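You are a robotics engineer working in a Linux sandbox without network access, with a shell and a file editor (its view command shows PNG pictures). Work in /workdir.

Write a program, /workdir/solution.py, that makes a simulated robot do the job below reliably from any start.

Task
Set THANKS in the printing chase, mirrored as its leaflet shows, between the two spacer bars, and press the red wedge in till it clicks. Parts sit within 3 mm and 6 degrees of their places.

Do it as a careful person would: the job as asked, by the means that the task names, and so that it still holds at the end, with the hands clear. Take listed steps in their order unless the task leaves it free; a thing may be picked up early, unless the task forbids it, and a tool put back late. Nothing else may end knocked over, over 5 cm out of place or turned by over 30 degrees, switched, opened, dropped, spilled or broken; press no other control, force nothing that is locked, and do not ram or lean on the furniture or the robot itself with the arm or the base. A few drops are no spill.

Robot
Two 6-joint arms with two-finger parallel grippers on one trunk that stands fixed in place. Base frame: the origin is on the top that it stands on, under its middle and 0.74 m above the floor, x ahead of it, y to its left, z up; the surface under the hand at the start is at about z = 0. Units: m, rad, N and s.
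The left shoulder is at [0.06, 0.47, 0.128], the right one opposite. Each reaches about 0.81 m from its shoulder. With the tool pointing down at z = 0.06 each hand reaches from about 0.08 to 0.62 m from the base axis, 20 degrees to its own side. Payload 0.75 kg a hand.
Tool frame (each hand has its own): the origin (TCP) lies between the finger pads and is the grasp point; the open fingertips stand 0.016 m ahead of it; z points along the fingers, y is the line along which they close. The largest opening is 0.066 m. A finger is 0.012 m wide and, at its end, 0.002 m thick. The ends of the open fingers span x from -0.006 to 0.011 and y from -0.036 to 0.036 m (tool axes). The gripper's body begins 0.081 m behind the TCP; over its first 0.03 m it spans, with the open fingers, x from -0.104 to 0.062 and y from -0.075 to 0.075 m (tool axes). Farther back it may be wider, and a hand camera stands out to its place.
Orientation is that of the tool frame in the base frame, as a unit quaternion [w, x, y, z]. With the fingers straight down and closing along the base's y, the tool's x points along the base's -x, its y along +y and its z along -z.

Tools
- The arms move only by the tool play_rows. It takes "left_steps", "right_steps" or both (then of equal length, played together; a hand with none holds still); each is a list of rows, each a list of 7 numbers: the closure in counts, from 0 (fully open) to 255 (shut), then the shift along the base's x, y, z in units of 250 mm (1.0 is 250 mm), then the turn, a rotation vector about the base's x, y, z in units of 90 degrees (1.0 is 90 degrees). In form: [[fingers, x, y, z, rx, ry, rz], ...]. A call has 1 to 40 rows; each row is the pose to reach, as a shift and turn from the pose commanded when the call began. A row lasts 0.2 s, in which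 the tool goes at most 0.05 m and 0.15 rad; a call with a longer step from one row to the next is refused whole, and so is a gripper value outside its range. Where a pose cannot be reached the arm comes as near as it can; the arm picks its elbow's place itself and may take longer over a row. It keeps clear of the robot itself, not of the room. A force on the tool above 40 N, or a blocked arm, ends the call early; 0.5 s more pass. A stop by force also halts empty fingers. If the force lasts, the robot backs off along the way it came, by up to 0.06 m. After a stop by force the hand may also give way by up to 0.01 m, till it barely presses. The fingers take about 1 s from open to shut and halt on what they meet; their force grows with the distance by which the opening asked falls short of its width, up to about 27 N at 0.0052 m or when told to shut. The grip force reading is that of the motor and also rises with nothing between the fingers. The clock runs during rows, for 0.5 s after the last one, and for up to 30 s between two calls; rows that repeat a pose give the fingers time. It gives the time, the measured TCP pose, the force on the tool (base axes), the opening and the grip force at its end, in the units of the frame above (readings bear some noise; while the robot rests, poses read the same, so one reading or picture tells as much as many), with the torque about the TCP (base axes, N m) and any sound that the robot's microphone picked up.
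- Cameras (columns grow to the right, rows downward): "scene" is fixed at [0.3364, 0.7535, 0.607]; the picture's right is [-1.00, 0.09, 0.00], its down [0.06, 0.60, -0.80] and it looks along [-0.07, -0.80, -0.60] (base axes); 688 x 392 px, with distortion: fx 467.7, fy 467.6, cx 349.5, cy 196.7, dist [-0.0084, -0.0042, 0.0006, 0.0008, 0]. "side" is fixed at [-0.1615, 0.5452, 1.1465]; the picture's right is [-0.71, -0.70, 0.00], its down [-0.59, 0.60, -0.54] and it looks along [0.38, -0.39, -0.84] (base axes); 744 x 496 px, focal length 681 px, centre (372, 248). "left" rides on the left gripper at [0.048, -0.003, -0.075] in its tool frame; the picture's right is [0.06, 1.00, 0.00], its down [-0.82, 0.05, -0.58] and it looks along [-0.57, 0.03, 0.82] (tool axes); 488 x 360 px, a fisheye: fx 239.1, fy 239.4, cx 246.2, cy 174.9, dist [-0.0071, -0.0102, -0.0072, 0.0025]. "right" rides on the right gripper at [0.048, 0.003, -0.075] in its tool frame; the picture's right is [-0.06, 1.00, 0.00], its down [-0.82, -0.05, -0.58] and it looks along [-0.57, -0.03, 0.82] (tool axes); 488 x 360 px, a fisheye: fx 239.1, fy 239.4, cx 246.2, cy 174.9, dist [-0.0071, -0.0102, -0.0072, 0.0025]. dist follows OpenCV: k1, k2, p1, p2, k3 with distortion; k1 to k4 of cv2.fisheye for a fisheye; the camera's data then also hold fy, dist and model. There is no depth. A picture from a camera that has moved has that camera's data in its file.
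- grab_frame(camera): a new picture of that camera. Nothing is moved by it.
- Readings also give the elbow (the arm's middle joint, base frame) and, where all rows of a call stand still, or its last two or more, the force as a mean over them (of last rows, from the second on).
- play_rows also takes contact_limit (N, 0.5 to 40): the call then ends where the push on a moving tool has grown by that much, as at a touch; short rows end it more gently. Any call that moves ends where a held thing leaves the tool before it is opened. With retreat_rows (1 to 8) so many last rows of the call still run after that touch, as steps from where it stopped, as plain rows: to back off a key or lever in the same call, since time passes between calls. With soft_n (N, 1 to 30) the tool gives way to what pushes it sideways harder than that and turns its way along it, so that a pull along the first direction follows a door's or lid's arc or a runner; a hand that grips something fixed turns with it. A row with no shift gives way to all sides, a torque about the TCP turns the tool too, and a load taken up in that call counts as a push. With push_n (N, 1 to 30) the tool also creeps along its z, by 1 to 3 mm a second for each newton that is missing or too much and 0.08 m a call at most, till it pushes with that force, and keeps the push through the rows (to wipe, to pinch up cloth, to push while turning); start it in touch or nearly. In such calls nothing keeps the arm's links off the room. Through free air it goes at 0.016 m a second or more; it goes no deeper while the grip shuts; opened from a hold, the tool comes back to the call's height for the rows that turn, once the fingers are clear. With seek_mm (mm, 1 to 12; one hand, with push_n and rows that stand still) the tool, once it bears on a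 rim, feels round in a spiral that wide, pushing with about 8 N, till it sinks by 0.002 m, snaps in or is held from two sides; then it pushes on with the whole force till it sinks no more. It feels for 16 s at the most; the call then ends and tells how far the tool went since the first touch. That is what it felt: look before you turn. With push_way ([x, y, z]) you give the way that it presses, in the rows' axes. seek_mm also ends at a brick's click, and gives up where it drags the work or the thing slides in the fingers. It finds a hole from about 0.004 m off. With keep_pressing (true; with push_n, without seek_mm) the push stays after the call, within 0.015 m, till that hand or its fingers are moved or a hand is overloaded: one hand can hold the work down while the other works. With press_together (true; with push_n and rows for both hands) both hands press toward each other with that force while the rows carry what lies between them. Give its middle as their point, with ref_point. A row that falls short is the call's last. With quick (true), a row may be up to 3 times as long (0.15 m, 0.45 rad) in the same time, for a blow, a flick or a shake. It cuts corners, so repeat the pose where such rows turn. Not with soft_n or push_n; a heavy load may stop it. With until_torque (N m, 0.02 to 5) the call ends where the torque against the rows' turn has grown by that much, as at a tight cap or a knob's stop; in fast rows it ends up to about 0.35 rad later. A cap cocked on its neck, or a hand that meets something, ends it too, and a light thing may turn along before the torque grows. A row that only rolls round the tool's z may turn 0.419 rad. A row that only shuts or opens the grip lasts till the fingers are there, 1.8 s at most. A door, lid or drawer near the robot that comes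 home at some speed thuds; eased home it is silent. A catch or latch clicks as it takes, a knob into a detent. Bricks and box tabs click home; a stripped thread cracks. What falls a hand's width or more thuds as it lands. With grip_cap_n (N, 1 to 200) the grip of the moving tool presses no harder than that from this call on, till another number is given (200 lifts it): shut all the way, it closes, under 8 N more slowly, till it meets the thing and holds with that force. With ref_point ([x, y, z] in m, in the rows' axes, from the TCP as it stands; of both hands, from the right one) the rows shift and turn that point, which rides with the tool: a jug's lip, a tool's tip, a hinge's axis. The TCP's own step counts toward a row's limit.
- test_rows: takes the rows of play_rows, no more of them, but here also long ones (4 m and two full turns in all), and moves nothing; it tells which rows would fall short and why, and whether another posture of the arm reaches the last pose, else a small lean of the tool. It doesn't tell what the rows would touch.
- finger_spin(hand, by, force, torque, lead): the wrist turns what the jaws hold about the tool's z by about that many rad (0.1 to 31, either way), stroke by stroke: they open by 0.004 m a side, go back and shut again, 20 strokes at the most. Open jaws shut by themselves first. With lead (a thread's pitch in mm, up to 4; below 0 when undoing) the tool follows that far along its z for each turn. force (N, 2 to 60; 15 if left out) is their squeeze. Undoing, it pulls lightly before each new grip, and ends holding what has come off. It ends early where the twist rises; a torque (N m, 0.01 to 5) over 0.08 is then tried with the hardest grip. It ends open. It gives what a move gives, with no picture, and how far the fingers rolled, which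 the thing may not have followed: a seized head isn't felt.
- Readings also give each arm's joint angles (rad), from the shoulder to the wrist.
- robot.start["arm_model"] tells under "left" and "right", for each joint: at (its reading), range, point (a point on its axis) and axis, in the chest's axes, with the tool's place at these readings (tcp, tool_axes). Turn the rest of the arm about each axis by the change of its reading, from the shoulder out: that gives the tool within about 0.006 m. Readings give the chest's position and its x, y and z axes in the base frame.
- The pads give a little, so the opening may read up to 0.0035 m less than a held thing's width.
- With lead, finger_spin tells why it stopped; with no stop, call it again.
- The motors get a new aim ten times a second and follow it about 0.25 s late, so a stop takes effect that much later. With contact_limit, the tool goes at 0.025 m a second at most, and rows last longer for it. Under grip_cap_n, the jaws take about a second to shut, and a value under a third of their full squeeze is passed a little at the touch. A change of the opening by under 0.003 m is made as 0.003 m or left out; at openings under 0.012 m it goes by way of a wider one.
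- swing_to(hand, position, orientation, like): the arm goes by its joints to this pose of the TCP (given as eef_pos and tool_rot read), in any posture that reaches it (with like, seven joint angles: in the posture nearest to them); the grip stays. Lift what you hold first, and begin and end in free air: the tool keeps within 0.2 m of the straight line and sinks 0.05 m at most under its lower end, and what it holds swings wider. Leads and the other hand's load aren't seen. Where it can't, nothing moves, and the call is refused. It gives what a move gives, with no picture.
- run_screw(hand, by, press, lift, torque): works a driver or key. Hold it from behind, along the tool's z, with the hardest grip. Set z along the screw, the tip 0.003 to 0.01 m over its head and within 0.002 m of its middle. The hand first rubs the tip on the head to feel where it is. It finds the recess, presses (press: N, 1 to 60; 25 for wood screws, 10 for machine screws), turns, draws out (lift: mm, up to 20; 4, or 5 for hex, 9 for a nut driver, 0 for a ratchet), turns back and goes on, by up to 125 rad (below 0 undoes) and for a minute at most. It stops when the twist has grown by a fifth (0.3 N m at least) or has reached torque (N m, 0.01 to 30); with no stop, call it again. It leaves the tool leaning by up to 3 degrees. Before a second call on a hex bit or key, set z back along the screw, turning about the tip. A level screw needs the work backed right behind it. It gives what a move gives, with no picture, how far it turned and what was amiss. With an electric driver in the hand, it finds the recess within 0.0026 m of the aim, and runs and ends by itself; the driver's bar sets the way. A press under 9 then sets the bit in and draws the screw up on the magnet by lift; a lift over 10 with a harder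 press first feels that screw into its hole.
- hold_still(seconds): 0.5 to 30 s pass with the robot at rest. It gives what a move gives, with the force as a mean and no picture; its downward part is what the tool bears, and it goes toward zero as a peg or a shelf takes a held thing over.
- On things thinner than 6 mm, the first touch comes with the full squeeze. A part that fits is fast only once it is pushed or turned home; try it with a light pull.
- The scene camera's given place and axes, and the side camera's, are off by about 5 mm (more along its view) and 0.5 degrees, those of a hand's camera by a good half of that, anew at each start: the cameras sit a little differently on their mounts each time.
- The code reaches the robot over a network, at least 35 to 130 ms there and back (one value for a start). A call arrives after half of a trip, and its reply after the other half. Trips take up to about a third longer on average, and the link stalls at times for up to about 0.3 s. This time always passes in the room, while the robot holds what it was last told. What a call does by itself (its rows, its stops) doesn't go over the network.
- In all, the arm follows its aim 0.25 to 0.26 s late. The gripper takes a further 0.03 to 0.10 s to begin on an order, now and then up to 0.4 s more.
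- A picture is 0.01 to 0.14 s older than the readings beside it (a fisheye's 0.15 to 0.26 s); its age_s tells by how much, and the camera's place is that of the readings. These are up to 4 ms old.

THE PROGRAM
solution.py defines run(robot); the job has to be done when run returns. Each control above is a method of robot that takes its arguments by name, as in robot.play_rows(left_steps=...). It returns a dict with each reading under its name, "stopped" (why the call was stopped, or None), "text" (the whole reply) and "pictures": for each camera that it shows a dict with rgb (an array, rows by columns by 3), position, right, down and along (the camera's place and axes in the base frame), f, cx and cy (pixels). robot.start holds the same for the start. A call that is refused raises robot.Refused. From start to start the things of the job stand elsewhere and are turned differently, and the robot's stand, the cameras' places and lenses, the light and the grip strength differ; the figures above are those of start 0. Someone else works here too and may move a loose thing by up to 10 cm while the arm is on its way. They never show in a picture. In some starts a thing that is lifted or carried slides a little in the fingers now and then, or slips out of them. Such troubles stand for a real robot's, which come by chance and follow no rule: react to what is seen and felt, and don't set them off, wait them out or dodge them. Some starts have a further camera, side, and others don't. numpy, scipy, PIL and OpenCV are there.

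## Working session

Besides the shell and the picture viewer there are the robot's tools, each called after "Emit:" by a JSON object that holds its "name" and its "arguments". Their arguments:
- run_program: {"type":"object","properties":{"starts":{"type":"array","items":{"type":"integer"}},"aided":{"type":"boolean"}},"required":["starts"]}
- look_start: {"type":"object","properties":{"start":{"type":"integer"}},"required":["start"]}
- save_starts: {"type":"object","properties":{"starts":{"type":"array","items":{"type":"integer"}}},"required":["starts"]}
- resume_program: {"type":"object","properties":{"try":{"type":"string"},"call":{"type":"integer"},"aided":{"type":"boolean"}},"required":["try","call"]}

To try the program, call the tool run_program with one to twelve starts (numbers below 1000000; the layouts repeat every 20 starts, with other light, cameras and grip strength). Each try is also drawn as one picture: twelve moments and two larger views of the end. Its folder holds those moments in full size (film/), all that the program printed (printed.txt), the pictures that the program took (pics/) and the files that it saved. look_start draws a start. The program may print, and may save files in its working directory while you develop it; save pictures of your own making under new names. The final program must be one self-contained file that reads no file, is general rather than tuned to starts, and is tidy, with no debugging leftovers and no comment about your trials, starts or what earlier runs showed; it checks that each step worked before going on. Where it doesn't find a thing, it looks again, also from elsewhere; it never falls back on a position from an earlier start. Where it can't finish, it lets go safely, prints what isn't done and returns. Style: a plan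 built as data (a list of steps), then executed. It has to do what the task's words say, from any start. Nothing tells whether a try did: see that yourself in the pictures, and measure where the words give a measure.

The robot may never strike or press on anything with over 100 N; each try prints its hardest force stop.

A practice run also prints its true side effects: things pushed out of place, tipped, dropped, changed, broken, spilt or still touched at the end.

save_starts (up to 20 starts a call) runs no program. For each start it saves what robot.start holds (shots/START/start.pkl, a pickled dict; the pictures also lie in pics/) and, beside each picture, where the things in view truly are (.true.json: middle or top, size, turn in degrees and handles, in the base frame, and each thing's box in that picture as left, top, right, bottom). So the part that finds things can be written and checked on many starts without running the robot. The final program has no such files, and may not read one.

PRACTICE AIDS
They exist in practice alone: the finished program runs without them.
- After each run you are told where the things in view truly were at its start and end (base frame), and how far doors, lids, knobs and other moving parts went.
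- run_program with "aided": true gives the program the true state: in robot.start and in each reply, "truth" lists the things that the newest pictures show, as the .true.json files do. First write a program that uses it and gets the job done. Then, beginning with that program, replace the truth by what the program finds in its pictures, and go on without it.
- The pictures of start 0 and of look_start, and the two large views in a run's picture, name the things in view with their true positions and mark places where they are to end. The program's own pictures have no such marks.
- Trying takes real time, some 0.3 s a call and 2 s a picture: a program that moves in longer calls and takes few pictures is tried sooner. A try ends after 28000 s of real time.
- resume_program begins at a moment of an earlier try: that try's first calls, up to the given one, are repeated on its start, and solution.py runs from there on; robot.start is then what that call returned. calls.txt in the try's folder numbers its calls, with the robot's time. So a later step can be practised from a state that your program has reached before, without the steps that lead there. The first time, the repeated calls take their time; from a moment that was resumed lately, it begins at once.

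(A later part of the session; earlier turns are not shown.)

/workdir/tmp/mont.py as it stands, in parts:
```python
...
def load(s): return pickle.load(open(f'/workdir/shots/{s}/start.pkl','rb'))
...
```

```bash
cd /workdir; head -55 runs/004_start10/printed.txt | cut -c1-125; cat > tmp/v2.py <<'E'
import pickle,cv2,numpy as np,sys
log=pickle.load(open(sys.argv[1]+'/log.pkl','rb'))
idx=[int(a) for a in sys.argv[3:]]
sc=float(sys.argv[2])
ims=[]
for i in idx:
    im=cv2.resize(log[i]['pic']['rgb'][:,:,::-1],None,fx=sc,fy=sc,interpolation=cv2.INTER_CUBIC); cv2.putText(im,str(i),(5,25),0,0.8,(0,0,255),2); ims.append(im)
n=3 if len(ims)>4 else 2
while len(ims)%n: ims.append(ims[0]*0)
cv2.imwrite('/workdir/tmp/a.png',np.vstack([np.hstack(ims[i:i+n]) for i in range(0,len(ims),n)]))
E
python3 tmp/v2.py runs/004_start10 1.2 2 7 8 13 16 17 47 48 49
```

```text
right cmd [ 0.25 -0.33  0.22] err mm [-0.8 -0.1  5.3] rot [ 0.5 -0.1  0. ] F [2.91, 3.15, 2.17] w 0.066 0.1 None []
left cmd [0.34 0.02 0.14] err mm [ 0.5  2.8 -0.9] rot [0.1 0.  0.1] F [-5.3, 9.16, -2.5] w 0.066 0.0 None []
left cmd [0.34 0.02 0.08] err mm [0.7 1.5 3.8] rot [-0.5 -0.3  0.1] F [0.94, -0.55, 2.08] w 0.066 0.2 None []
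left cmd [0.34 0.02 0.05] err mm [0.4 1.8 3.4] rot [-0.5 -0.3  0.1] F [1.1, -0.39, 2.42] w 0.066 0.0 None []
left cmd [0.32 0.07 0.06] err mm [-3.   2.  -6.3] rot [0.6 0.3 0.1] F [3.74, -7.36, -1.18] w 0.066 0.1 None []
left cmd [0.3  0.12 0.15] err mm [-2.7 -2.3 -4.6] rot [0.3 0.2 0.1] F [3.95, -6.78, 0.56] w 0.066 0.1 None []
left cmd [0.33 0.06 0.12] err mm [ 0.5  3.3 -0.2] rot [ 0.8 -0.5 -0.2] F [-4.51, 7.64, -1.25] w 0.066 0.0 None []
left cmd [0.33 0.04 0.12] err mm [1.2 3.9 0. ] rot [ 1.9 -0.4  0. ] F [-2.97, 5.89, -1.17] w 0.066 0.1 None []
left cmd [0.34 0.02 0.06] err mm [-0.2  5.1 -2.2] rot [ 2.3 -0.3  0. ] F [-4.75, 8.82, -0.07] w 0.066 0.0 None []
left cmd [0.34 0.07 0.06] err mm [-2.8  0.1 -7.5] rot [ 2.6 -0.   0.2] F [4.79, -7.9, -1.03] w 0.066 0.1 None []
left cmd [0.34 0.14 0.1 ] err mm [-2.8 -1.9 -2.9] rot [ 2.3 -0.  -0.2] F [4.45, -6.1, -0.57] w 0.066 0.1 None []
left cmd [0.33 0.04 0.12] err mm [-1.1  4.1 -0.7] rot [ 0.2 -0.2  0.5] F [-5.01, 8.2, -1.57] w 0.066 0.1 None []
left cmd [0.33 0.06 0.12] err mm [-3.5 -0.3 -7.5] rot [ 0.4  1.3 -0. ] F [5.32, -8.89, 0.26] w 0.066 0.0 None []
left cmd [0.33 0.04 0.12] err mm [1.5 5.3 0.1] rot [0.2 2.  0.6] F [-5.2, 8.37, -1.69] w 0.066 0.1 None []
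left cmd [0.34 0.02 0.06] err mm [ 0.3  5.3 -1.8] rot [0.2 2.  0.5] F [-4.58, 8.26, -0.53] w 0.066 0.1 None []
left cmd [0.34 0.07 0.06] err mm [-3.1 -0.2 -7.9] rot [0.8 2.4 0.2] F [5.33, -8.02, -1.29] w 0.066 0.1 None []
left cmd [0.34 0.18 0.1 ] err mm [-3.8 -0.5 -4.3] rot [0.3 2.3 0.2] F [4.58, -5.23, -0.19] w 0.066 0.0 None []
left cmd [0.34 0.27 0.1 ] err mm [-1.8 -3.  -1. ] rot [-0.1  2.3 -0. ] F [4.63, -4.24, -0.24] w 0.066 0.0 None []
left cmd [0.27 0.27 0.1 ] err mm [1.4 0.9 1.4] rot [-0.1  2.  -0. ] F [4.44, -2.96, -0.16] w 0.066 0.0 None []
left cmd [0.3  0.06 0.1 ] err mm [-0.8  4.9  1.3] rot [1.2 2.1 0.7] F [-3.98, 6.69, -0.75] w 0.066 0.1 None []
left cmd [0.3  0.04 0.1 ] err mm [ 0.6  4.9 -0.1] rot [1.9 1.7 0.8] F [-4.14, 8.1, -1.47] w 0.066 0.1 None []
left cmd [0.3  0.04 0.1 ] err mm [-0.4  1.2 -6.9] rot [ 0.8  1.9 -0.2] F [4.57, -7.96, -0.18] w 0.066 0.1 None []
left cmd [0.2  0.02 0.1 ] err mm [ 2.   2.2 -6.5] rot [ 1.  -0.1  0.3] F [2.51, -6.61, -0.97] w 0.066 0.1 None []
left cmd [0.2  0.12 0.06] err mm [-1.8 -0.3 -1.5] rot [ 0.5 -0.2  0.1] F [1.67, -6.23, -1.4] w 0.066 0.0 None []
left cmd [0.34 0.02 0.07] err mm [-5.1  1.3 -1.5] rot [ 2.1 -0.2 -0.6] F [-5.06, 8.34, -0.48] w 0.066 0.0 None []
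left cmd [0.34  0.021 0.07 ] err mm [-5.   0.2 -1.5] rot [ 2.1 -0.2 -0.6] F [-2.46, 3.83, 0.0] w 0.066 0.0 None []
left cmd [0.34  0.022 0.07 ] err mm [-3.1 -0.5 -1.7] rot [ 1.9 -0.2 -0.5] F [1.64, -3.06, 1.33] w 0.066 0.1 None []
left cmd [0.34  0.023 0.07 ] err mm [-3.4 -0.4 -3.2] rot [ 2.1 -0.2 -0.3] F [2.82, -5.57, 1.0] w 0.066 0.1 None []
left cmd [0.34  0.024 0.07 ] err mm [-3.4  0.2 -5.6] rot [ 2.3 -0.  -0.3] F [4.12, -7.49, 0.74] w 0.066 0.1 None []
left cmd [0.34  0.025 0.07 ] err mm [-3.8  0.7 -8.6] rot [ 2.5  0.1 -0.3] F [4.41, -8.94, -0.08] w 0.066 0.0 None []
left cmd [0.34  0.024 0.07 ] err mm [-4.   2.2 -8.4] rot [ 2.6  0.2 -0.3] F [-0.17, -0.36, -1.64] w 0.066 0.0 None []
left cmd [0.34  0.023 0.07 ] err mm [-3.7  2.8 -6.9] rot [ 2.4  0.2 -0.3] F [-2.8, 4.04, -1.68] w 0.066 0.0 None []
left cmd [0.34  0.021 0.07 ] err mm [-2.7  3.1 -3.2] rot [ 2.2 -0.1 -0.3] F [-4.4, 7.42, -1.5] w 0.066 0.0 None []
left cmd [0.34  0.019 0.07 ] err mm [-1.6  3.5 -1.1] rot [ 2.  -0.1 -0.3] F [-5.67, 8.69, -0.64] w 0.066 0.0 None []
left cmd [0.34  0.017 0.07 ] err mm [-0.3  3.9 -1.4] rot [ 2.1 -0.2 -0.2] F [-5.01, 9.32, -1.0] w 0.066 0.0 None []
left cmd [0.342 0.017 0.07 ] err mm [-1.7  3.  -2. ] rot [ 2.  -0.1 -0.2] F [-5.82, 9.59, -1.14] w 0.066 0.0 None []
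left cmd [0.344 0.017 0.07 ] err mm [-3.3  1.7 -1.8] rot [ 2.  -0.1 -0.2] F [-6.05, 9.05, -1.15] w 0.066 0.1 None []
left cmd [0.346 0.017 0.07 ] err mm [-4.   1.1 -1.6] rot [ 2.  -0.2 -0.2] F [-6.41, 9.38, -0.67] w 0.066 0.1 None []
left cmd [0.344 0.017 0.07 ] err mm [-1.8  0.5 -1.4] rot [ 1.8 -0.3 -0.2] F [0.54, -1.55, 1.27] w 0.066 0.1 None []
left cmd [0.342 0.017 0.07 ] err mm [ 0.   1.  -2.6] rot [ 1.9 -0.2 -0.2] F [2.78, -4.09, 1.37] w 0.066 0.1 None []
left cmd [0.34  0.017 0.07 ] err mm [ 0.7  3.  -7.3] rot [ 2.3  0.1 -0.2] F [4.82, -7.07, 0.38] w 0.066 0.1 None []
left cmd [0.34  0.017 0.068] err mm [ 0.2  3.5 -7.1] rot [ 2.4  0.1 -0.1] F [5.34, -7.88, 0.25] w 0.066 0.0 None []
left cmd [0.34  0.017 0.066] err mm [ 0.3  3.2 -5.1] rot [ 2.3 -0.  -0.2] F [2.18, -2.82, -0.15] w 0.066 0.0 None []
left cmd [0.34  0.017 0.061] err mm [ 0.5  2.7 -4.3] rot [ 2.  -0.1 -0.2] F [3.73, -5.56, 0.73] w 0.066 0.1 None []
left cmd [0.34  0.017 0.063] err mm [-0.5  4.2 -6.3] rot [ 2.3  0.1 -0.2] F [-0.77, 1.9, -1.06] w 0.066 0.0 None []
left cmd [0.34  0.017 0.065] err mm [-0.7  4.8 -7.8] rot [ 2.6  0.2 -0.2] F [-1.79, 4.01, -1.76] w 0.066 0.0 None []
left cmd [0.34  0.017 0.07 ] err mm [-0.9  5.  -9.8] rot [ 2.8  0.3 -0.2] F [-1.31, 3.1, -2.5] w 0.066 0.2 None []
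left cmd [0.34  0.017 0.07 ] err mm [-0.8  4.8 -9.4] rot [ 2.8  0.3 -0.2] F [-0.41, 1.24, -1.95] w 0.0559 0.0 None []
left cmd [0.34  0.017 0.07 ] err mm [-0.3  3.6 -9.4] rot [ 2.3  0.1 -0.2] F [3.73, -5.62, -0.83] w 0.0451 0.0 None []
left cmd [0.34  0.017 0.07 ] err mm [-0.8  5.1 -9. ] rot [ 2.7  0.2 -0.2] F [0.42, -0.3, -1.67] w 0.035 0.2 None []
left cmd [0.34  0.017 0.07 ] err mm [-0.7  3.9 -8.8] rot [ 2.5  0.1 -0.2] F [2.01, -2.89, -1.32] w 0.025 0.1 None []
left cmd [0.34  0.017 0.07 ] err mm [-0.7  4.3 -7.3] rot [ 2.6  0.2 -0.2] F [0.46, 0.06, -1.4] w 0.0139 0.0 None []
left cmd [0.34  0.017 0.07 ] err mm [ 0.5  3.9 -7.2] rot [ 2.5 -0.1 -0.2] F [2.7, -3.51, -0.4] w 0.0 21.0 None []
left cmd [0.3  0.07 0.15] err mm [ 3.3  0.  -6.2] rot [0.8 0.1 0.7] F [4.77, -7.74, 0.52] w 0.066 0.1 None []
left cmd [0.25 0.33 0.22] err mm [-0.9 -2.1  5.5] rot [-0.3 -0.3  0. ] F [2.6, -3.28, 2.4] w 0.066 0.0 None []
```

View /workdir/tmp/a.png

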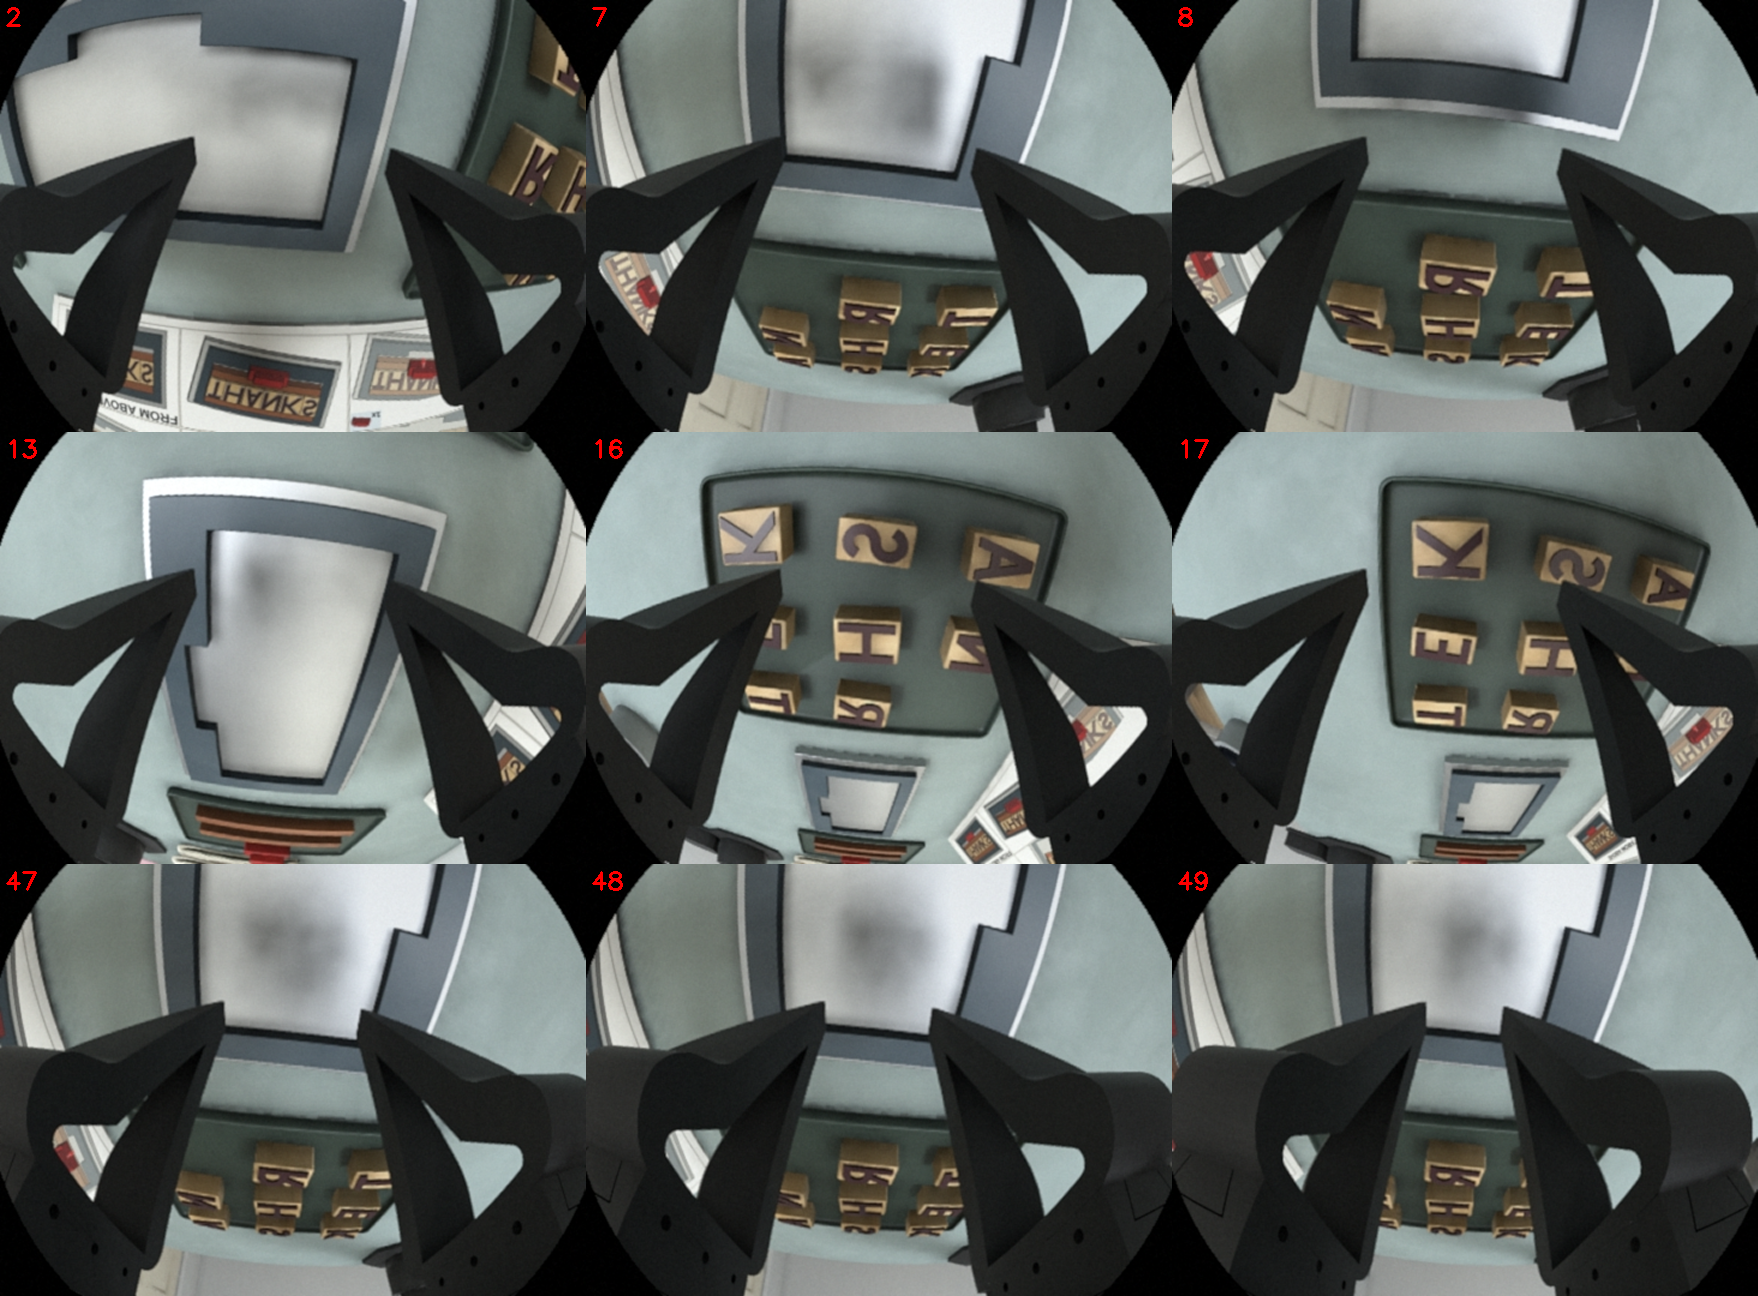

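```bash
cd /workdir; cat > dev/kin.py <<'E'
import numpy as np, pickle, cv2
from scipy.spatial.transform import Rotation as Rot
np.set_printoptions(precision=4,suppress=True,linewidth=170)
def q2R(q): return Rot.from_quat([q[1],q[2],q[3],q[0]]).as_matrix()
def rotv(v): return cv2.Rodrigues(np.asarray(v,float))[0]
def logR(R): return Rot.from_matrix(R).as_rotvec()
def T(R=None,p=None):
    M=np.eye(4)
    if R is not None: M[:3,:3]=R
    if p is not None: M[:3,3]=p
    return M
J6=[0,1,3,4,5,6]
class Kin:
    def __init__(s,st,h):
        m=st['arm_model'][h]; c=np.array(st['chest position']); A=np.array(st['chest axes']).T
        s.q0=np.array(m['at'])[J6]; s.pt=np.array(m['point'])[J6]@A.T+c
        ax=np.array(m['axis'])[J6]@A.T; s.ax=ax/np.linalg.norm(ax,axis=1)[:,None]
        s.M=T(Rot.from_matrix(A@np.array(m['tool_axes']).T).as_matrix(),A@np.array(m['tcp'])+c)
    def fk(s,q,full=False):
        G=np.eye(4); P=[];A=[]
        for i in range(6):
            P.append(G[:3,:3]@s.pt[i]+G[:3,3]); A.append(G[:3,:3]@s.ax[i])
            R=rotv(s.ax[i]*(q[i]-s.q0[i])); G=G@T(R,s.pt[i]-R@s.pt[i])
        G=G@s.M
        if not full: return G
        P=np.array(P);A=np.array(A)
        return G,np.vstack([np.cross(A,G[:3,3]-P).T,A.T]),P,A
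    def ik(s,G,q):
        q=np.array(q,float)
        for _ in range(50):
            F,J,_,_=s.fk(q,True); e=np.r_[G[:3,3]-F[:3,3],logR(G[:3,:3]@F[:3,:3].T)]
            if np.abs(e).max()<1e-7: break
            d=np.linalg.solve(J.T@J+1e-8*np.eye(6),J.T@e); q+=d*min(1,0.3/np.abs(d).max())
        return q
E
cat > tmp/k1.py <<'E'
import sys; sys.path.insert(0,'dev')
from kin import *
st=pickle.load(open('shots/10/start.pkl','rb')); log=pickle.load(open('runs/004_start10/log.pkl','rb'))
for h in ['left']:
    K=Kin(st,h); qp=None
    for e in log:
        if e['cam']!=h: continue
        r=e['read']; q=np.array(r[h+'_joint angles'])[J6]; F=K.fk(q)
        qc=K.ik(T(e['cmd'][h][1],e['cmd'][h][0]),q)
        print(e['name'][:3],((F[:3,3]-r[h+'_eef_pos'])*1e3).round(1),'q',q.round(2),'dqc',((qc-qp)*1e3).round(0) if qp is not None else '','q-qc',((q-qc)*1e3).round(0)); qp=qc
E
python3 tmp/k1.py
```

```text
cal [-0.  -0.1 -0.4] q [1.01 0.65 0.9  0.   1.6  1.01] dqc  q-qc [-3. -9. 20. -1. -9. -2.]
cal [-0.3  0.3  0.2] q [1.01 0.66 1.07 0.   1.41 1.01] dqc [   0.   17.  171.   -0. -188.   -0.] q-qc [ -2. -17.  18.  -1. -11.  -1.]
cal [-0.2  0.4 -0.6] q [1.01 0.68 1.13 0.   1.32 1.01] dqc [  0.  24.  58.   0. -82.  -0.] q-qc [ -2. -17.  21.  -1. -13.  -1.]
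cal [-0.  -0.2  0.2] q [1.   0.5  1.44 0.   1.21 1.  ] dqc [ -20. -200.  317.    0. -117.  -20.] q-qc [ 4.  5. 13. -1. -6.  5.]
cal [0.5 0.2 0.1] q [0.98 0.25 1.52 0.   1.38 0.98] dqc [ -25. -256.   89.   -0.  167.  -25.] q-qc [ 7.  8.  4. -1. -7. 11.]
cal [-0.4  0.3 -0.7] q [ 0.99  0.49  1.24 -0.02  1.43  1.77] dqc [  19.  250. -287.    0.   36.  804.] q-qc [  3.  -3.   9. -17.   4.   1.]
cal [-0.3 -0.  -0.2] q [ 1.01  0.57  1.1  -0.02  1.5   2.58] dqc [  22.   66. -110.   -0.   44.  807.] q-qc [  4.   9. -14. -24.  30.   5.]
cal [-0.1 -0.   0.3] q [ 1.02  0.7   1.09 -0.02  1.39  2.59] dqc [   4.  130.  -25.    0. -105.    4.] q-qc [  5.   7.  -6. -25.  28.   8.]
cal [0.1 0.3 0. ] q [ 0.97  0.56  1.34 -0.02  1.27  2.55] dqc [ -54. -153.  271.    0. -117.  -54.] q-qc [ 14.  27. -20. -25.  30.  23.]
cal [-0.6  0.  -0.8] q [ 0.89  0.33  1.57 -0.02  1.27  2.46] dqc [ -93. -224.  222.    0.    2.  -93.] q-qc [ 20.  21. -19. -25.  28.  26.]
cal [-0.1  0.3  0. ] q [ 1.01  0.54  1.14 -0.    1.46  1.02] dqc [  143.   248.  -469.     0.   222. -1428.] q-qc [ -1. -16.  29.  -4. -11.   9.]
cal [ 0.4 -0.2  0.1] q [0.99 0.51 1.23 0.02 1.42 0.2 ] dqc [ -22.  -66.  110.   -1.  -44. -807.] q-qc [-1. 13.  4. 16.  1. -3.]
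cal [0.5 0.2 0.1] q [ 0.99  0.56  1.11  0.03  1.49 -0.57] dqc [  22.   66. -111.   -1.   45. -763.] q-qc [-19.   3.  -6.  26.  24. -10.]
cal [ 0.3  0.3 -0. ] q [ 1.    0.69  1.09  0.03  1.38 -0.57] dqc [   4.  130.  -26.   -0. -104.    4.] q-qc [-17.   2.   3.  26.  18. -15.]
cal [0.3 0.  0.4] q [ 0.96  0.56  1.34  0.03  1.27 -0.62] dqc [ -54. -154.  271.   -0. -117.  -54.] q-qc [ -5.  27. -19.  26.  26. -10.]
cal [0.1 0.2 0.2] q [ 0.8   0.24  1.71  0.03  1.23 -0.78] dqc [-157. -316.  359.   -0.  -43. -157.] q-qc [ -5.  17. -10.  27.  24. -14.]
cal [-0.1  0.4 -0.2] q [ 0.62  0.06  1.94  0.03  1.17 -0.96] dqc [-183. -178.  242.   -0.  -63. -182.] q-qc [ -5.  22. -22.  27.  34. -14.]
cal [0.4 0.1 0.5] q [ 0.74 -0.11  2.14  0.03  1.14 -0.84] dqc [ 141. -167.  196.    0.  -29.  141.] q-qc [-23.  13. -21.  27.  30. -35.]
cal [ 0.3  0.4 -0.1] q [ 1.03  0.46  1.35  0.02  1.37 -1.32] dqc [ 280.  575. -792.   -0.  216. -505.] q-qc [-14.   9. -18.  22.  47.  -3.]
cal [0.5 0.3 0.2] q [ 1.05  0.53  1.23  0.01  1.42 -2.08] dqc [  21.   61. -101.    0.   39. -765.] q-qc [-10.  18. -30.   8.  56.   1.]
cal [0.  0.1 0.8] q [ 1.05  0.53  1.25  0.02  1.39 -0.52] dqc [  -0.    1.   -1.    0.    1. 1571.] q-qc [-10.  20. -13.  23.  20. -15.]
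cal [-0.3 -0.5  0.1] q [ 1.27  0.45  1.39 -0.    1.32  1.27] dqc [ 207.  -75.  124.    1.  -49. 1778.] q-qc [-2. 12.  2. -6.  0.  4.]
cal [ 0.2  0.1 -0.2] q [ 1.2   0.2   1.9  -0.    1.05  1.2 ] dqc [ -79. -238.  512.    0. -274.  -79.] q-qc [ 7.  5. -1. -6.  2. 15.]
sma [-0.2 -0.4  0.8] q [ 1.03  0.69  1.06 -0.02  1.42  2.59] dqc [-176.  481. -825.   -0.  344. 1395.] q-qc [ 16.   9. -14. -22.  32.   6.]
sma [-0.3 -0.3  0.8] q [ 1.03  0.69  1.06 -0.02  1.42  2.59] dqc [-1. -4.  6.  0. -3. -1.] q-qc [ 17.  13. -20. -22.  35.   7.]
sma [ 0.  -0.2  0.9] q [ 1.03  0.69  1.06 -0.02  1.42  2.59] dqc [-1. -4.  6.  0. -3. -1.] q-qc [ 14.  16. -26. -22.  34.   8.]
sma [ 0.2 -0.   0.7] q [ 1.02  0.69  1.06 -0.02  1.42  2.59] dqc [-1. -3.  6.  0. -3. -1.] q-qc [ 14.  20. -27. -22.  35.   9.]
sma [ 0.6 -0.2  0.7] q [ 1.02  0.69  1.07 -0.02  1.41  2.59] dqc [-1. -3.  6.  0. -3. -1.] q-qc [ 13.  23. -25. -22.  33.  10.]
sma [-0.  -0.1  0.6] q [ 1.02  0.69  1.08 -0.02  1.4   2.59] dqc [-1. -3.  6.  0. -3. -1.] q-qc [ 14.  27. -20. -22.  30.  11.]
sma [-0.1 -0.1  0.4] q [ 1.02  0.69  1.08 -0.02  1.41  2.59] dqc [ 1.  3. -6. -0.  3.  1.] q-qc [ 13.  23. -14. -22.  31.  10.]
sma [-0.3  0.1  0.1] q [ 1.02  0.69  1.08 -0.02  1.41  2.59] dqc [ 1.  3. -6. -0.  3.  1.] q-qc [ 12.  20. -12. -22.  32.   9.]
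sma [ 0.1 -0.4  0.4] q [ 1.02  0.69  1.07 -0.02  1.42  2.59] dqc [  2.   7. -13.  -0.   6.   2.] q-qc [ 10.  13. -13. -22.  31.   7.]
sma [-0.3 -0.   0.2] q [ 1.02  0.69  1.06 -0.02  1.42  2.59] dqc [  2.   7. -13.  -0.   6.   2.] q-qc [  8.   8. -10. -22.  31.   5.]
sma [-0.6 -0.1 -0.6] q [ 1.02  0.7   1.04 -0.02  1.43  2.59] dqc [  2.   7. -13.  -0.   6.   2.] q-qc [  6.  11. -13. -22.  32.   5.]
sma [-0.5 -0.3  1. ] q [ 1.02  0.7   1.03 -0.02  1.43  2.59] dqc [-3.  5. -8.  0.  4. -3.] q-qc [  9.  10. -14. -22.  32.   8.]
sma [ 0.8  0.3 -0. ] q [ 1.02  0.71  1.02 -0.02  1.44  2.59] dqc [-3.  5. -8.  0.  4. -3.] q-qc [ 10.  12. -16. -22.  32.  12.]
sma [-0.1  0.3  0.3] q [ 1.02  0.72  1.01 -0.02  1.44  2.59] dqc [-3.  5. -8.  0.  4. -3.] q-qc [ 13.  12. -16. -22.  34.  15.]
sma [0.1 0.2 0.1] q [ 1.02  0.72  1.01 -0.02  1.44  2.59] dqc [ 3. -5.  8. -0. -4.  3.] q-qc [ 10.  16. -25. -22.  34.  12.]
sma [-0.   0.2 -0.4] q [ 1.02  0.72  1.02 -0.02  1.44  2.59] dqc [ 3. -5.  8. -0. -4.  3.] q-qc [  7.  22. -29. -22.  35.   8.]
sma [ 0.   0.2 -0.1] q [ 1.02  0.72  1.03 -0.02  1.43  2.59] dqc [ 3. -5.  8. -0. -4.  3.] q-qc [  4.  26. -22. -22.  32.   5.]
sma [ 0.5 -0.2 -0.1] q [ 1.02  0.72  1.04 -0.02  1.42  2.59] dqc [ 0.  2.  4.  0. -6. -0.] q-qc [  4.  25. -20. -22.  30.   5.]
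sma [0.4 0.1 0.2] q [ 1.02  0.72  1.04 -0.02  1.42  2.59] dqc [-0.  2.  4.  0. -6. -0.] q-qc [  4.  22. -23. -22.  35.   5.]
sma [0.5 0.1 0.5] q [ 1.02  0.72  1.05 -0.02  1.4   2.59] dqc [  0.   4.  10.   0. -14.  -0.] q-qc [  4.  18. -20. -22.  29.   5.]
sma [ 0.6 -0.   0.2] q [ 1.02  0.72  1.05 -0.02  1.41  2.59] dqc [ 0. -2. -4. -0.  5.  0.] q-qc [  4.  20. -15. -22.  30.   5.]
sma [0.4 0.2 0.1] q [ 1.02  0.72  1.05 -0.02  1.41  2.59] dqc [ 0. -2. -4. -0.  5.  0.] q-qc [  4.  22. -12. -22.  31.   5.]
sma [ 0.3  0.4 -0.2] q [ 1.02  0.72  1.04 -0.02  1.43  2.59] dqc [ -0.  -4. -10.  -0.  14.   0.] q-qc [  4.  25. -11. -22.  31.   5.]
fin [ 0.2  0.6 -0.6] q [ 1.02  0.72  1.04 -0.02  1.43  2.59] dqc [0. 0. 0. 0. 0. 0.] q-qc [  4.  25. -11. -22.  31.   5.]
fin [ 0.4  0.6 -0.7] q [ 1.02  0.72  1.04 -0.02  1.42  2.59] dqc [ 0.  0. -0.  0.  0. -0.] q-qc [  4.  25. -11. -22.  24.   5.]
fin [0.2 0.3 0. ] q [ 1.02  0.71  1.04 -0.02  1.43  2.59] dqc [-0. -0.  0. -0. -0.  0.] q-qc [  4.  23. -11. -22.  32.   5.]
fin [-0.  -0.3  0.4] q [ 1.02  0.71  1.04 -0.02  1.42  2.59] dqc [-0.  0. -0.  0.  0. -0.] q-qc [  6.  23. -13. -22.  27.   5.]
fin [-0.3 -0.2  0.4] q [ 1.02  0.71  1.03 -0.02  1.43  2.59] dqc [-0. -0.  0.  0. -0.  0.] q-qc [  6.  23. -18. -22.  36.   7.]
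fin [-0.5 -0.4  0.3] q [ 1.02  0.71  1.03 -0.02  1.43  2.59] dqc [-0.  0. -0.  0.  0. -0.] q-qc [  6.  23. -18. -25.  31.   7.]
```

```bash
cd /workdir; cat >> dev/kin.py <<'E'
def campose(p):
    R=Rot.from_matrix(np.array([p['right'],p['down'],p['along']]).T).as_matrix()
    return T(R,p['position'])
def proj(p,C,P):
    v=(np.asarray(P)-C[:3,3])@C[:3,:3]
    r=np.hypot(v[...,0],v[...,1])+1e-12; th=np.arctan2(r,v[...,2]); k=p['dist']; t2=th*th
    td=th*(1+t2*(k[0]+t2*(k[1]+t2*(k[2]+t2*k[3]))))
    return np.stack([p['f']*td*v[...,0]/r+p['cx'],p['fy']*td*v[...,1]/r+p['cy']],-1)
def rays(p,uv):
    uv=np.asarray(uv,float); a=(uv[...,0]-p['cx'])/p['f']; b=(uv[...,1]-p['cy'])/p['fy']; td=np.hypot(a,b)+1e-12; th=td.copy(); k=p['dist']
    for _ in range(8):
        t2=th*th; th=td/(1+t2*(k[0]+t2*(k[1]+t2*(k[2]+t2*k[3]))))
    return np.stack([np.sin(th)*a/td,np.sin(th)*b/td,np.cos(th)],-1)
def topview(p,C,c,half,res,z):
    # rows: -x downward, cols: -y rightward (robot's view)
    xs=c[0]+half[0]-np.arange(int(2*half[0]/res))*res; ys=c[1]+half[1]-np.arange(int(2*half[1]/res))*res
    X,Y=np.meshgrid(xs,ys,indexing='ij'); uv=proj(p,C,np.stack([X,Y,X*0+z],-1)).astype(np.float32)
    return cv2.remap(p['rgb'],uv[...,0],uv[...,1],cv2.INTER_CUBIC)
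E
cat > tmp/k2.py <<'E'
import sys; sys.path.insert(0,'dev')
from kin import *
log=pickle.load(open('runs/004_start10/log.pkl','rb'))
ims=[]
for i in [0,6,52,58]:
    p=log[i]['pic']; im=topview(p,campose(p),(0.34,-0.04),(0.1,0.14),0.0004,0.02)[:,:,::-1].copy()
    for k in range(0,700,25): cv2.line(im,(k,245),(k,255),(0,0,255))
    for k in range(0,500,25): cv2.line(im,(345,k),(355,k),(0,0,255))
    ims.append(im)
cv2.imwrite('tmp/a.png',np.vstack([np.hstack(ims[:2]),np.hstack(ims[2:])]))
E
python3 tmp/k2.py
```

```text
(no output)
```

View /workdir/tmp/a.png

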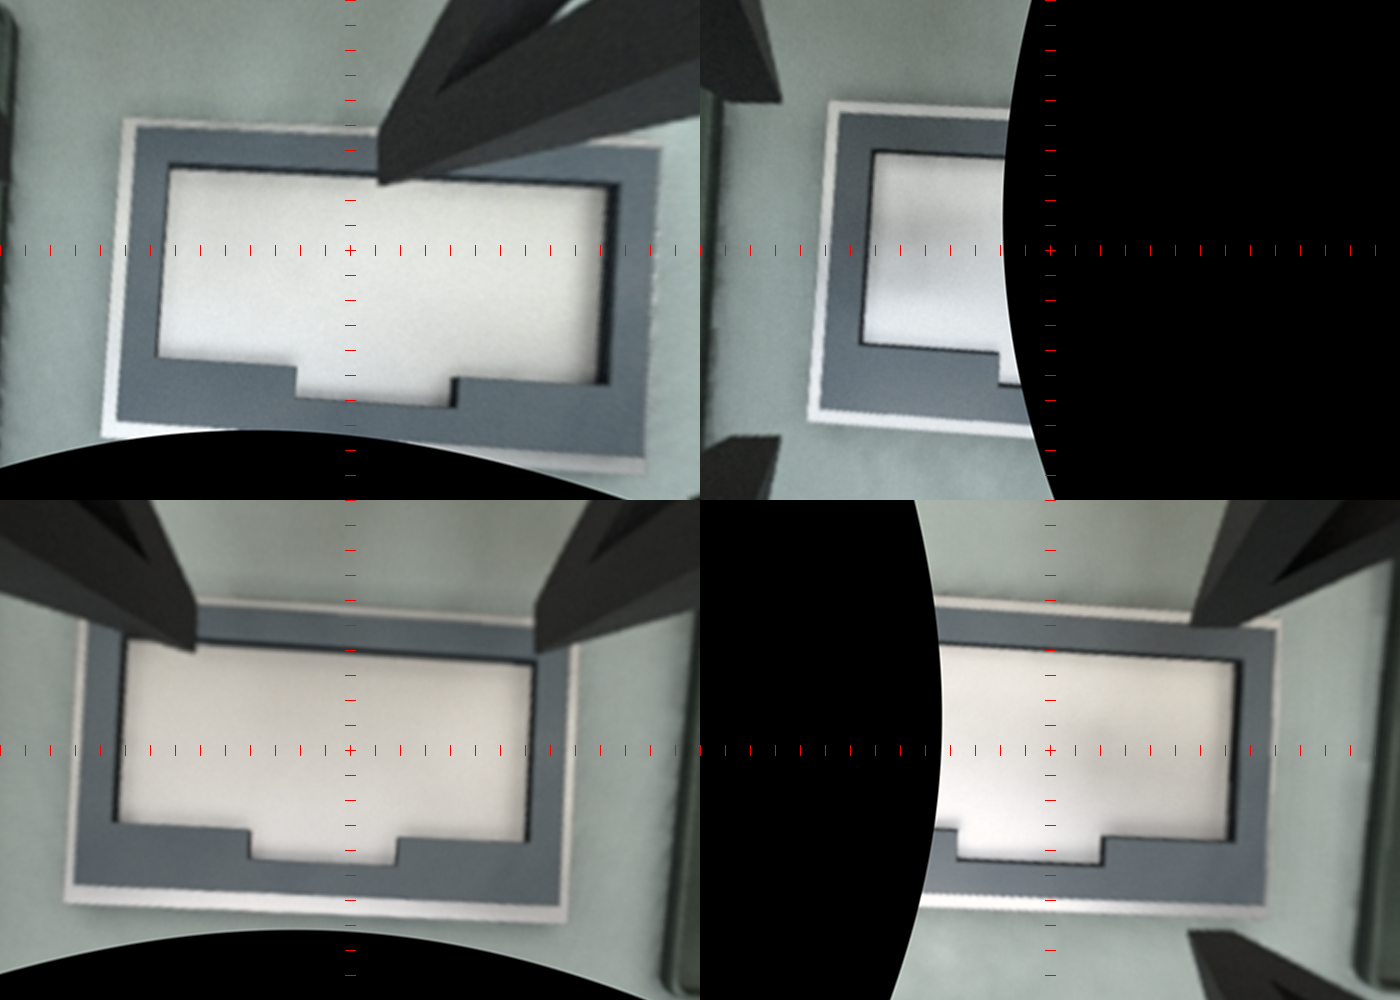

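```bash
cd /workdir; cat > tmp/k3.py <<'E'
import sys; sys.path.insert(0,'dev')
from kin import *
log=pickle.load(open('runs/004_start10/log.pkl','rb'))
log5=pickle.load(open('runs/004_start5/log.pkl','rb'))
a=cv2.resize(log[16]['pic']['rgb'][20:260,80:420,::-1],None,fx=3,fy=3,interpolation=cv2.INTER_CUBIC)
b=cv2.resize(log5[16]['pic']['rgb'][20:260,80:420,::-1],None,fx=3,fy=3,interpolation=cv2.INTER_CUBIC)
cv2.imwrite('tmp/a.png',np.hstack([a,b]))
E
python3 tmp/k3.py
```

```text
(no output)
```

View /workdir/tmp/a.png

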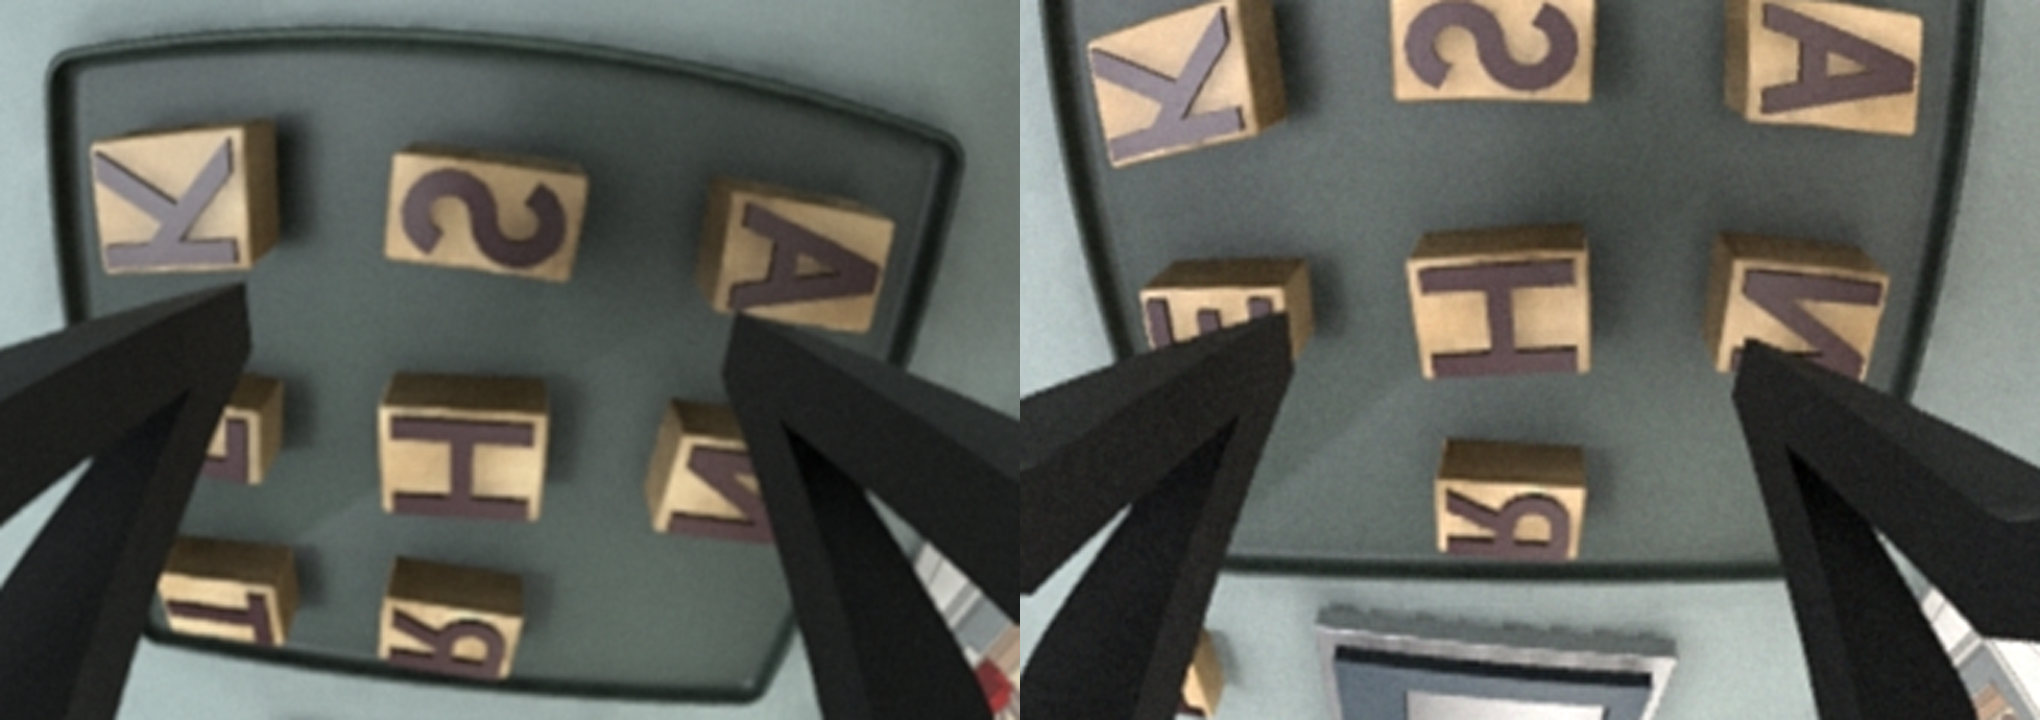

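```bash
cd /workdir; cat > tmp/k4.py <<'E'
import sys; sys.path.insert(0,'dev')
from kin import *
log=pickle.load(open('runs/004_start5/log.pkl','rb'))
ims=[]
for i in [45,47,49,50]:
    e=log[i]; print(e['read']['left_width'])
    im=(255*(e['pic']['rgb'][100:,:,::-1]/255.)**0.55).astype(np.uint8)
    im=cv2.resize(im,None,fx=2,fy=2,interpolation=cv2.INTER_CUBIC)
    for u in range(0,488,20):
        for v in range(100,360,20):
            cv2.circle(im,(2*u,2*(v-100)),1 if (u%100 or v%100) else 3,(0,0,255),-1)
    ims.append(im)
cv2.imwrite('tmp/a.png',np.vstack([np.hstack(ims[:2]),np.hstack(ims[2:])]))
E
python3 tmp/k4.py
```

```text
0.066
0.045
0.025
0.014
```

View /workdir/tmp/a.png

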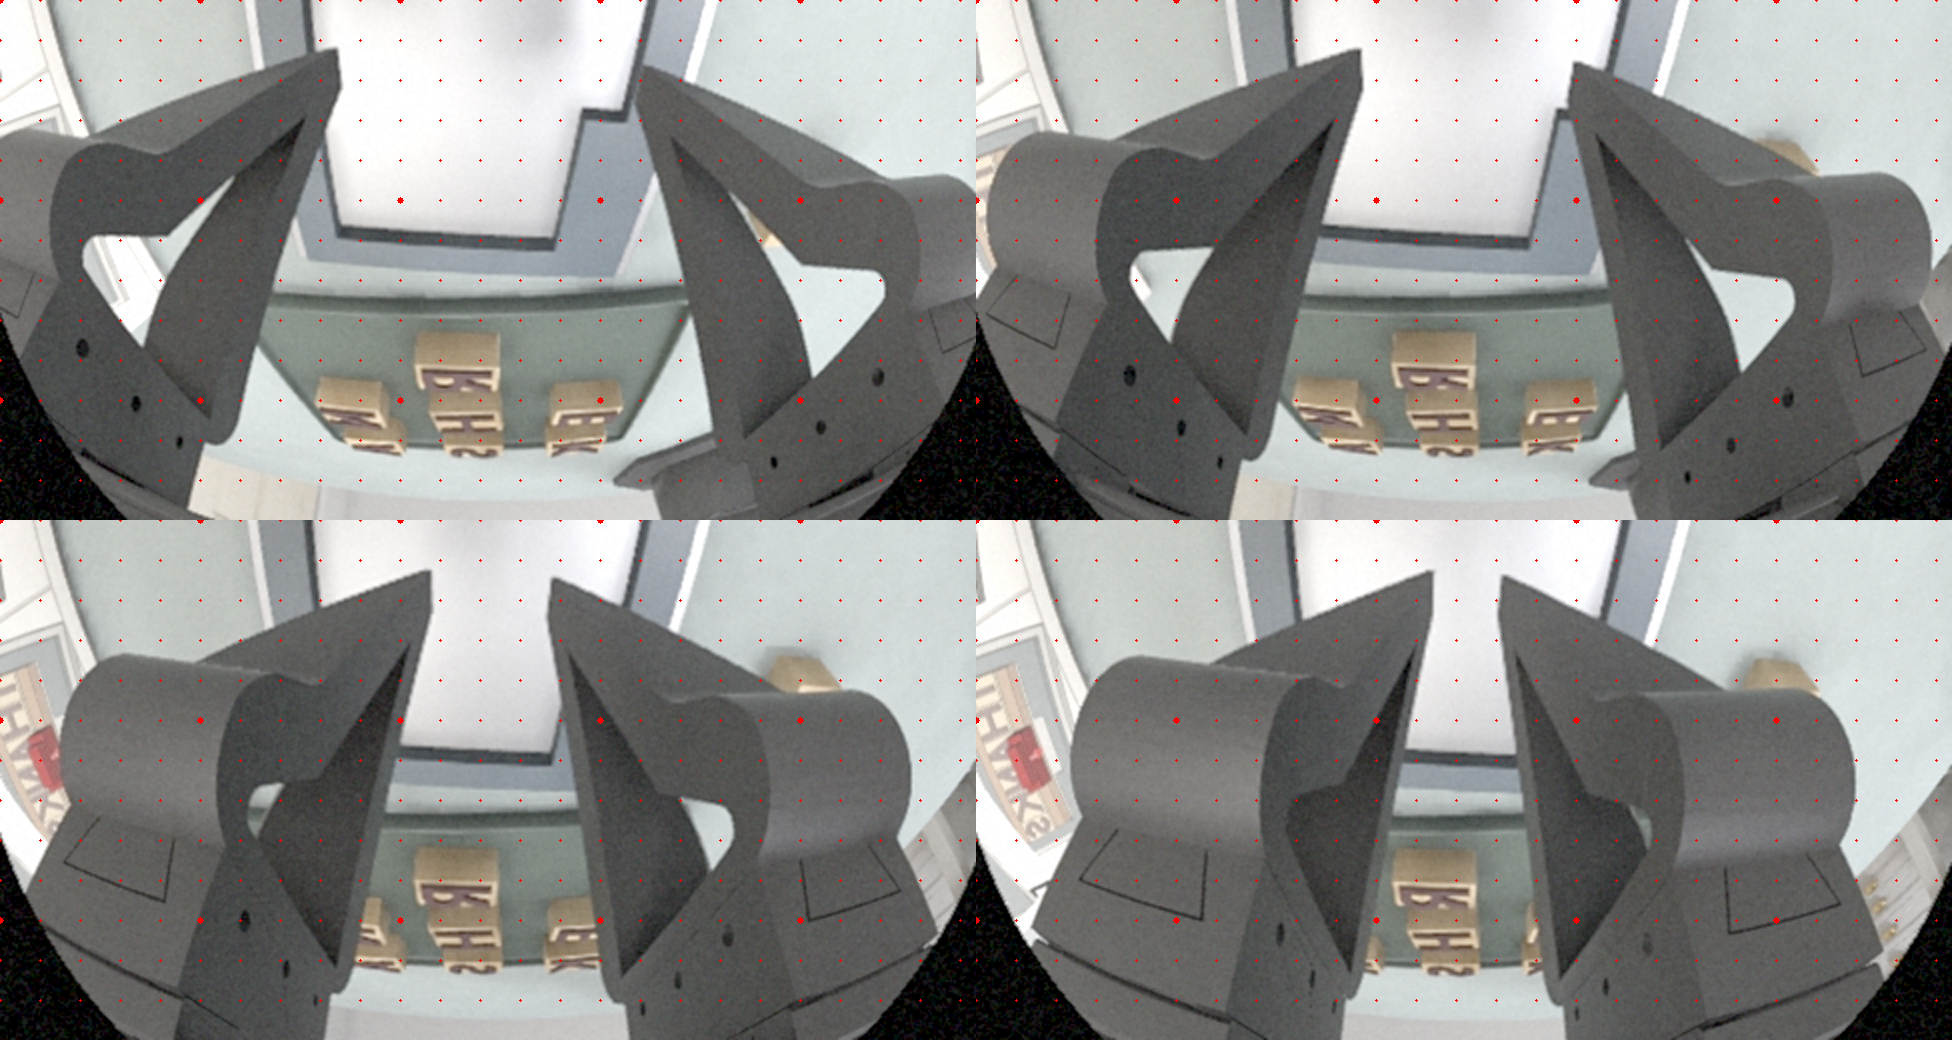

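```bash
cd /workdir; cat > tmp/k5.py <<'E'
import sys; sys.path.insert(0,'dev')
from kin import *
from scipy.optimize import least_squares
log=pickle.load(open('runs/004_start5/log.pkl','rb'))
for i in [0,7,45,47,52,60]:
    e=log[i]; h=e['cam']; G=T(q2R(e['read'][h+'_tool_rot']),e['read'][h+'_eef_pos']); E=np.linalg.inv(G)@campose(e['pic']); print(h,E[:3,3],np.degrees(logR(E[:3,:3])))
e=log[45]; p=e['pic']; G=T(q2R(e['read']['left_tool_rot']),e['read']['left_eef_pos']); E=np.linalg.inv(G)@campose(p)
W=[.066,.045,.025,.014]
F={'A':[[(337,48),(643,64)],[(385,49),(599,62)],[(431,50),(553,57)],[(457,51),(527,55)]],
'B':[[(341,85),(636,100)],[(386,87),(592,100)],[(431,88),(548,96)],[(457,90),(522,95)]],
'C':[[(237,425),(716,448)],[(294,440),(660,460)],[(350,455),(603,465)],[(383,465),(570,470)]],
'inner apex':[[(304,118),(672,137)],[(356,120),(620,135)],[(409,123),(567,132)],[(436,130),(540,133)]],
'kink':[[(165,153),(812,187)],[(232,158),(747,185)],[(318,163),(665,180)],[(368,167),(617,177)]],
'D':[[(95,136),(890,180)],[(135,141),(855,175)],[(195,143),(815,171)],[(237,144),(750,170)]],
'sq':[[(35,275),(928,310)],[(95,295),(872,327)],[(175,320),(800,340)],[(231,332),(748,347)]]}
for n,f in F.items():
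    def res(x):
        r=[]
        for w,pp in zip(W,f):
            for sg,uv in zip((-1,1),pp):
                r+=list(proj(p,E,np.array([x[0],sg*(w/2+x[1])+x[3],x[2]]))-(np.array(uv)/2+[-.25,99.75]))
        return r
    s=least_squares(res,[0,0,0,0]); print(n,(s.x*1e3).round(1),np.abs(s.fun).max().round(1))
E
python3 tmp/k5.py
```

```text
left [ 0.0478 -0.0023 -0.0745] [-27.9808 -26.4554  83.6727]
left [ 0.047  -0.0027 -0.0749] [-28.073  -26.3889  83.6751]
left [ 0.047  -0.0023 -0.0745] [-28.1635 -26.4729  83.6916]
left [ 0.0468 -0.0027 -0.0749] [-28.0762 -26.3737  83.6795]
right [ 0.0469  0.0035 -0.075 ] [-26.8847 -28.5425  90.3004]
right [ 0.0482  0.0037 -0.0752] [-26.8198 -28.4574  90.2036]
A [ 6.6  0.4 18.2 -0. ] 0.8
B [-2.1  0.2 17.1 -0.1] 1.0
C [-29.    7.5 -51.7  -0.3] 3.8
inner apex [ 0.1  2.3 -0.9 -0.3] 2.2
kink [ 17.9   5.6 -37.2  -0.5] 1.5
D [ 18.   23.6 -34.9   1.2] 8.1
sq [ 17.3  12.9 -57.7  -0.3] 1.5
```

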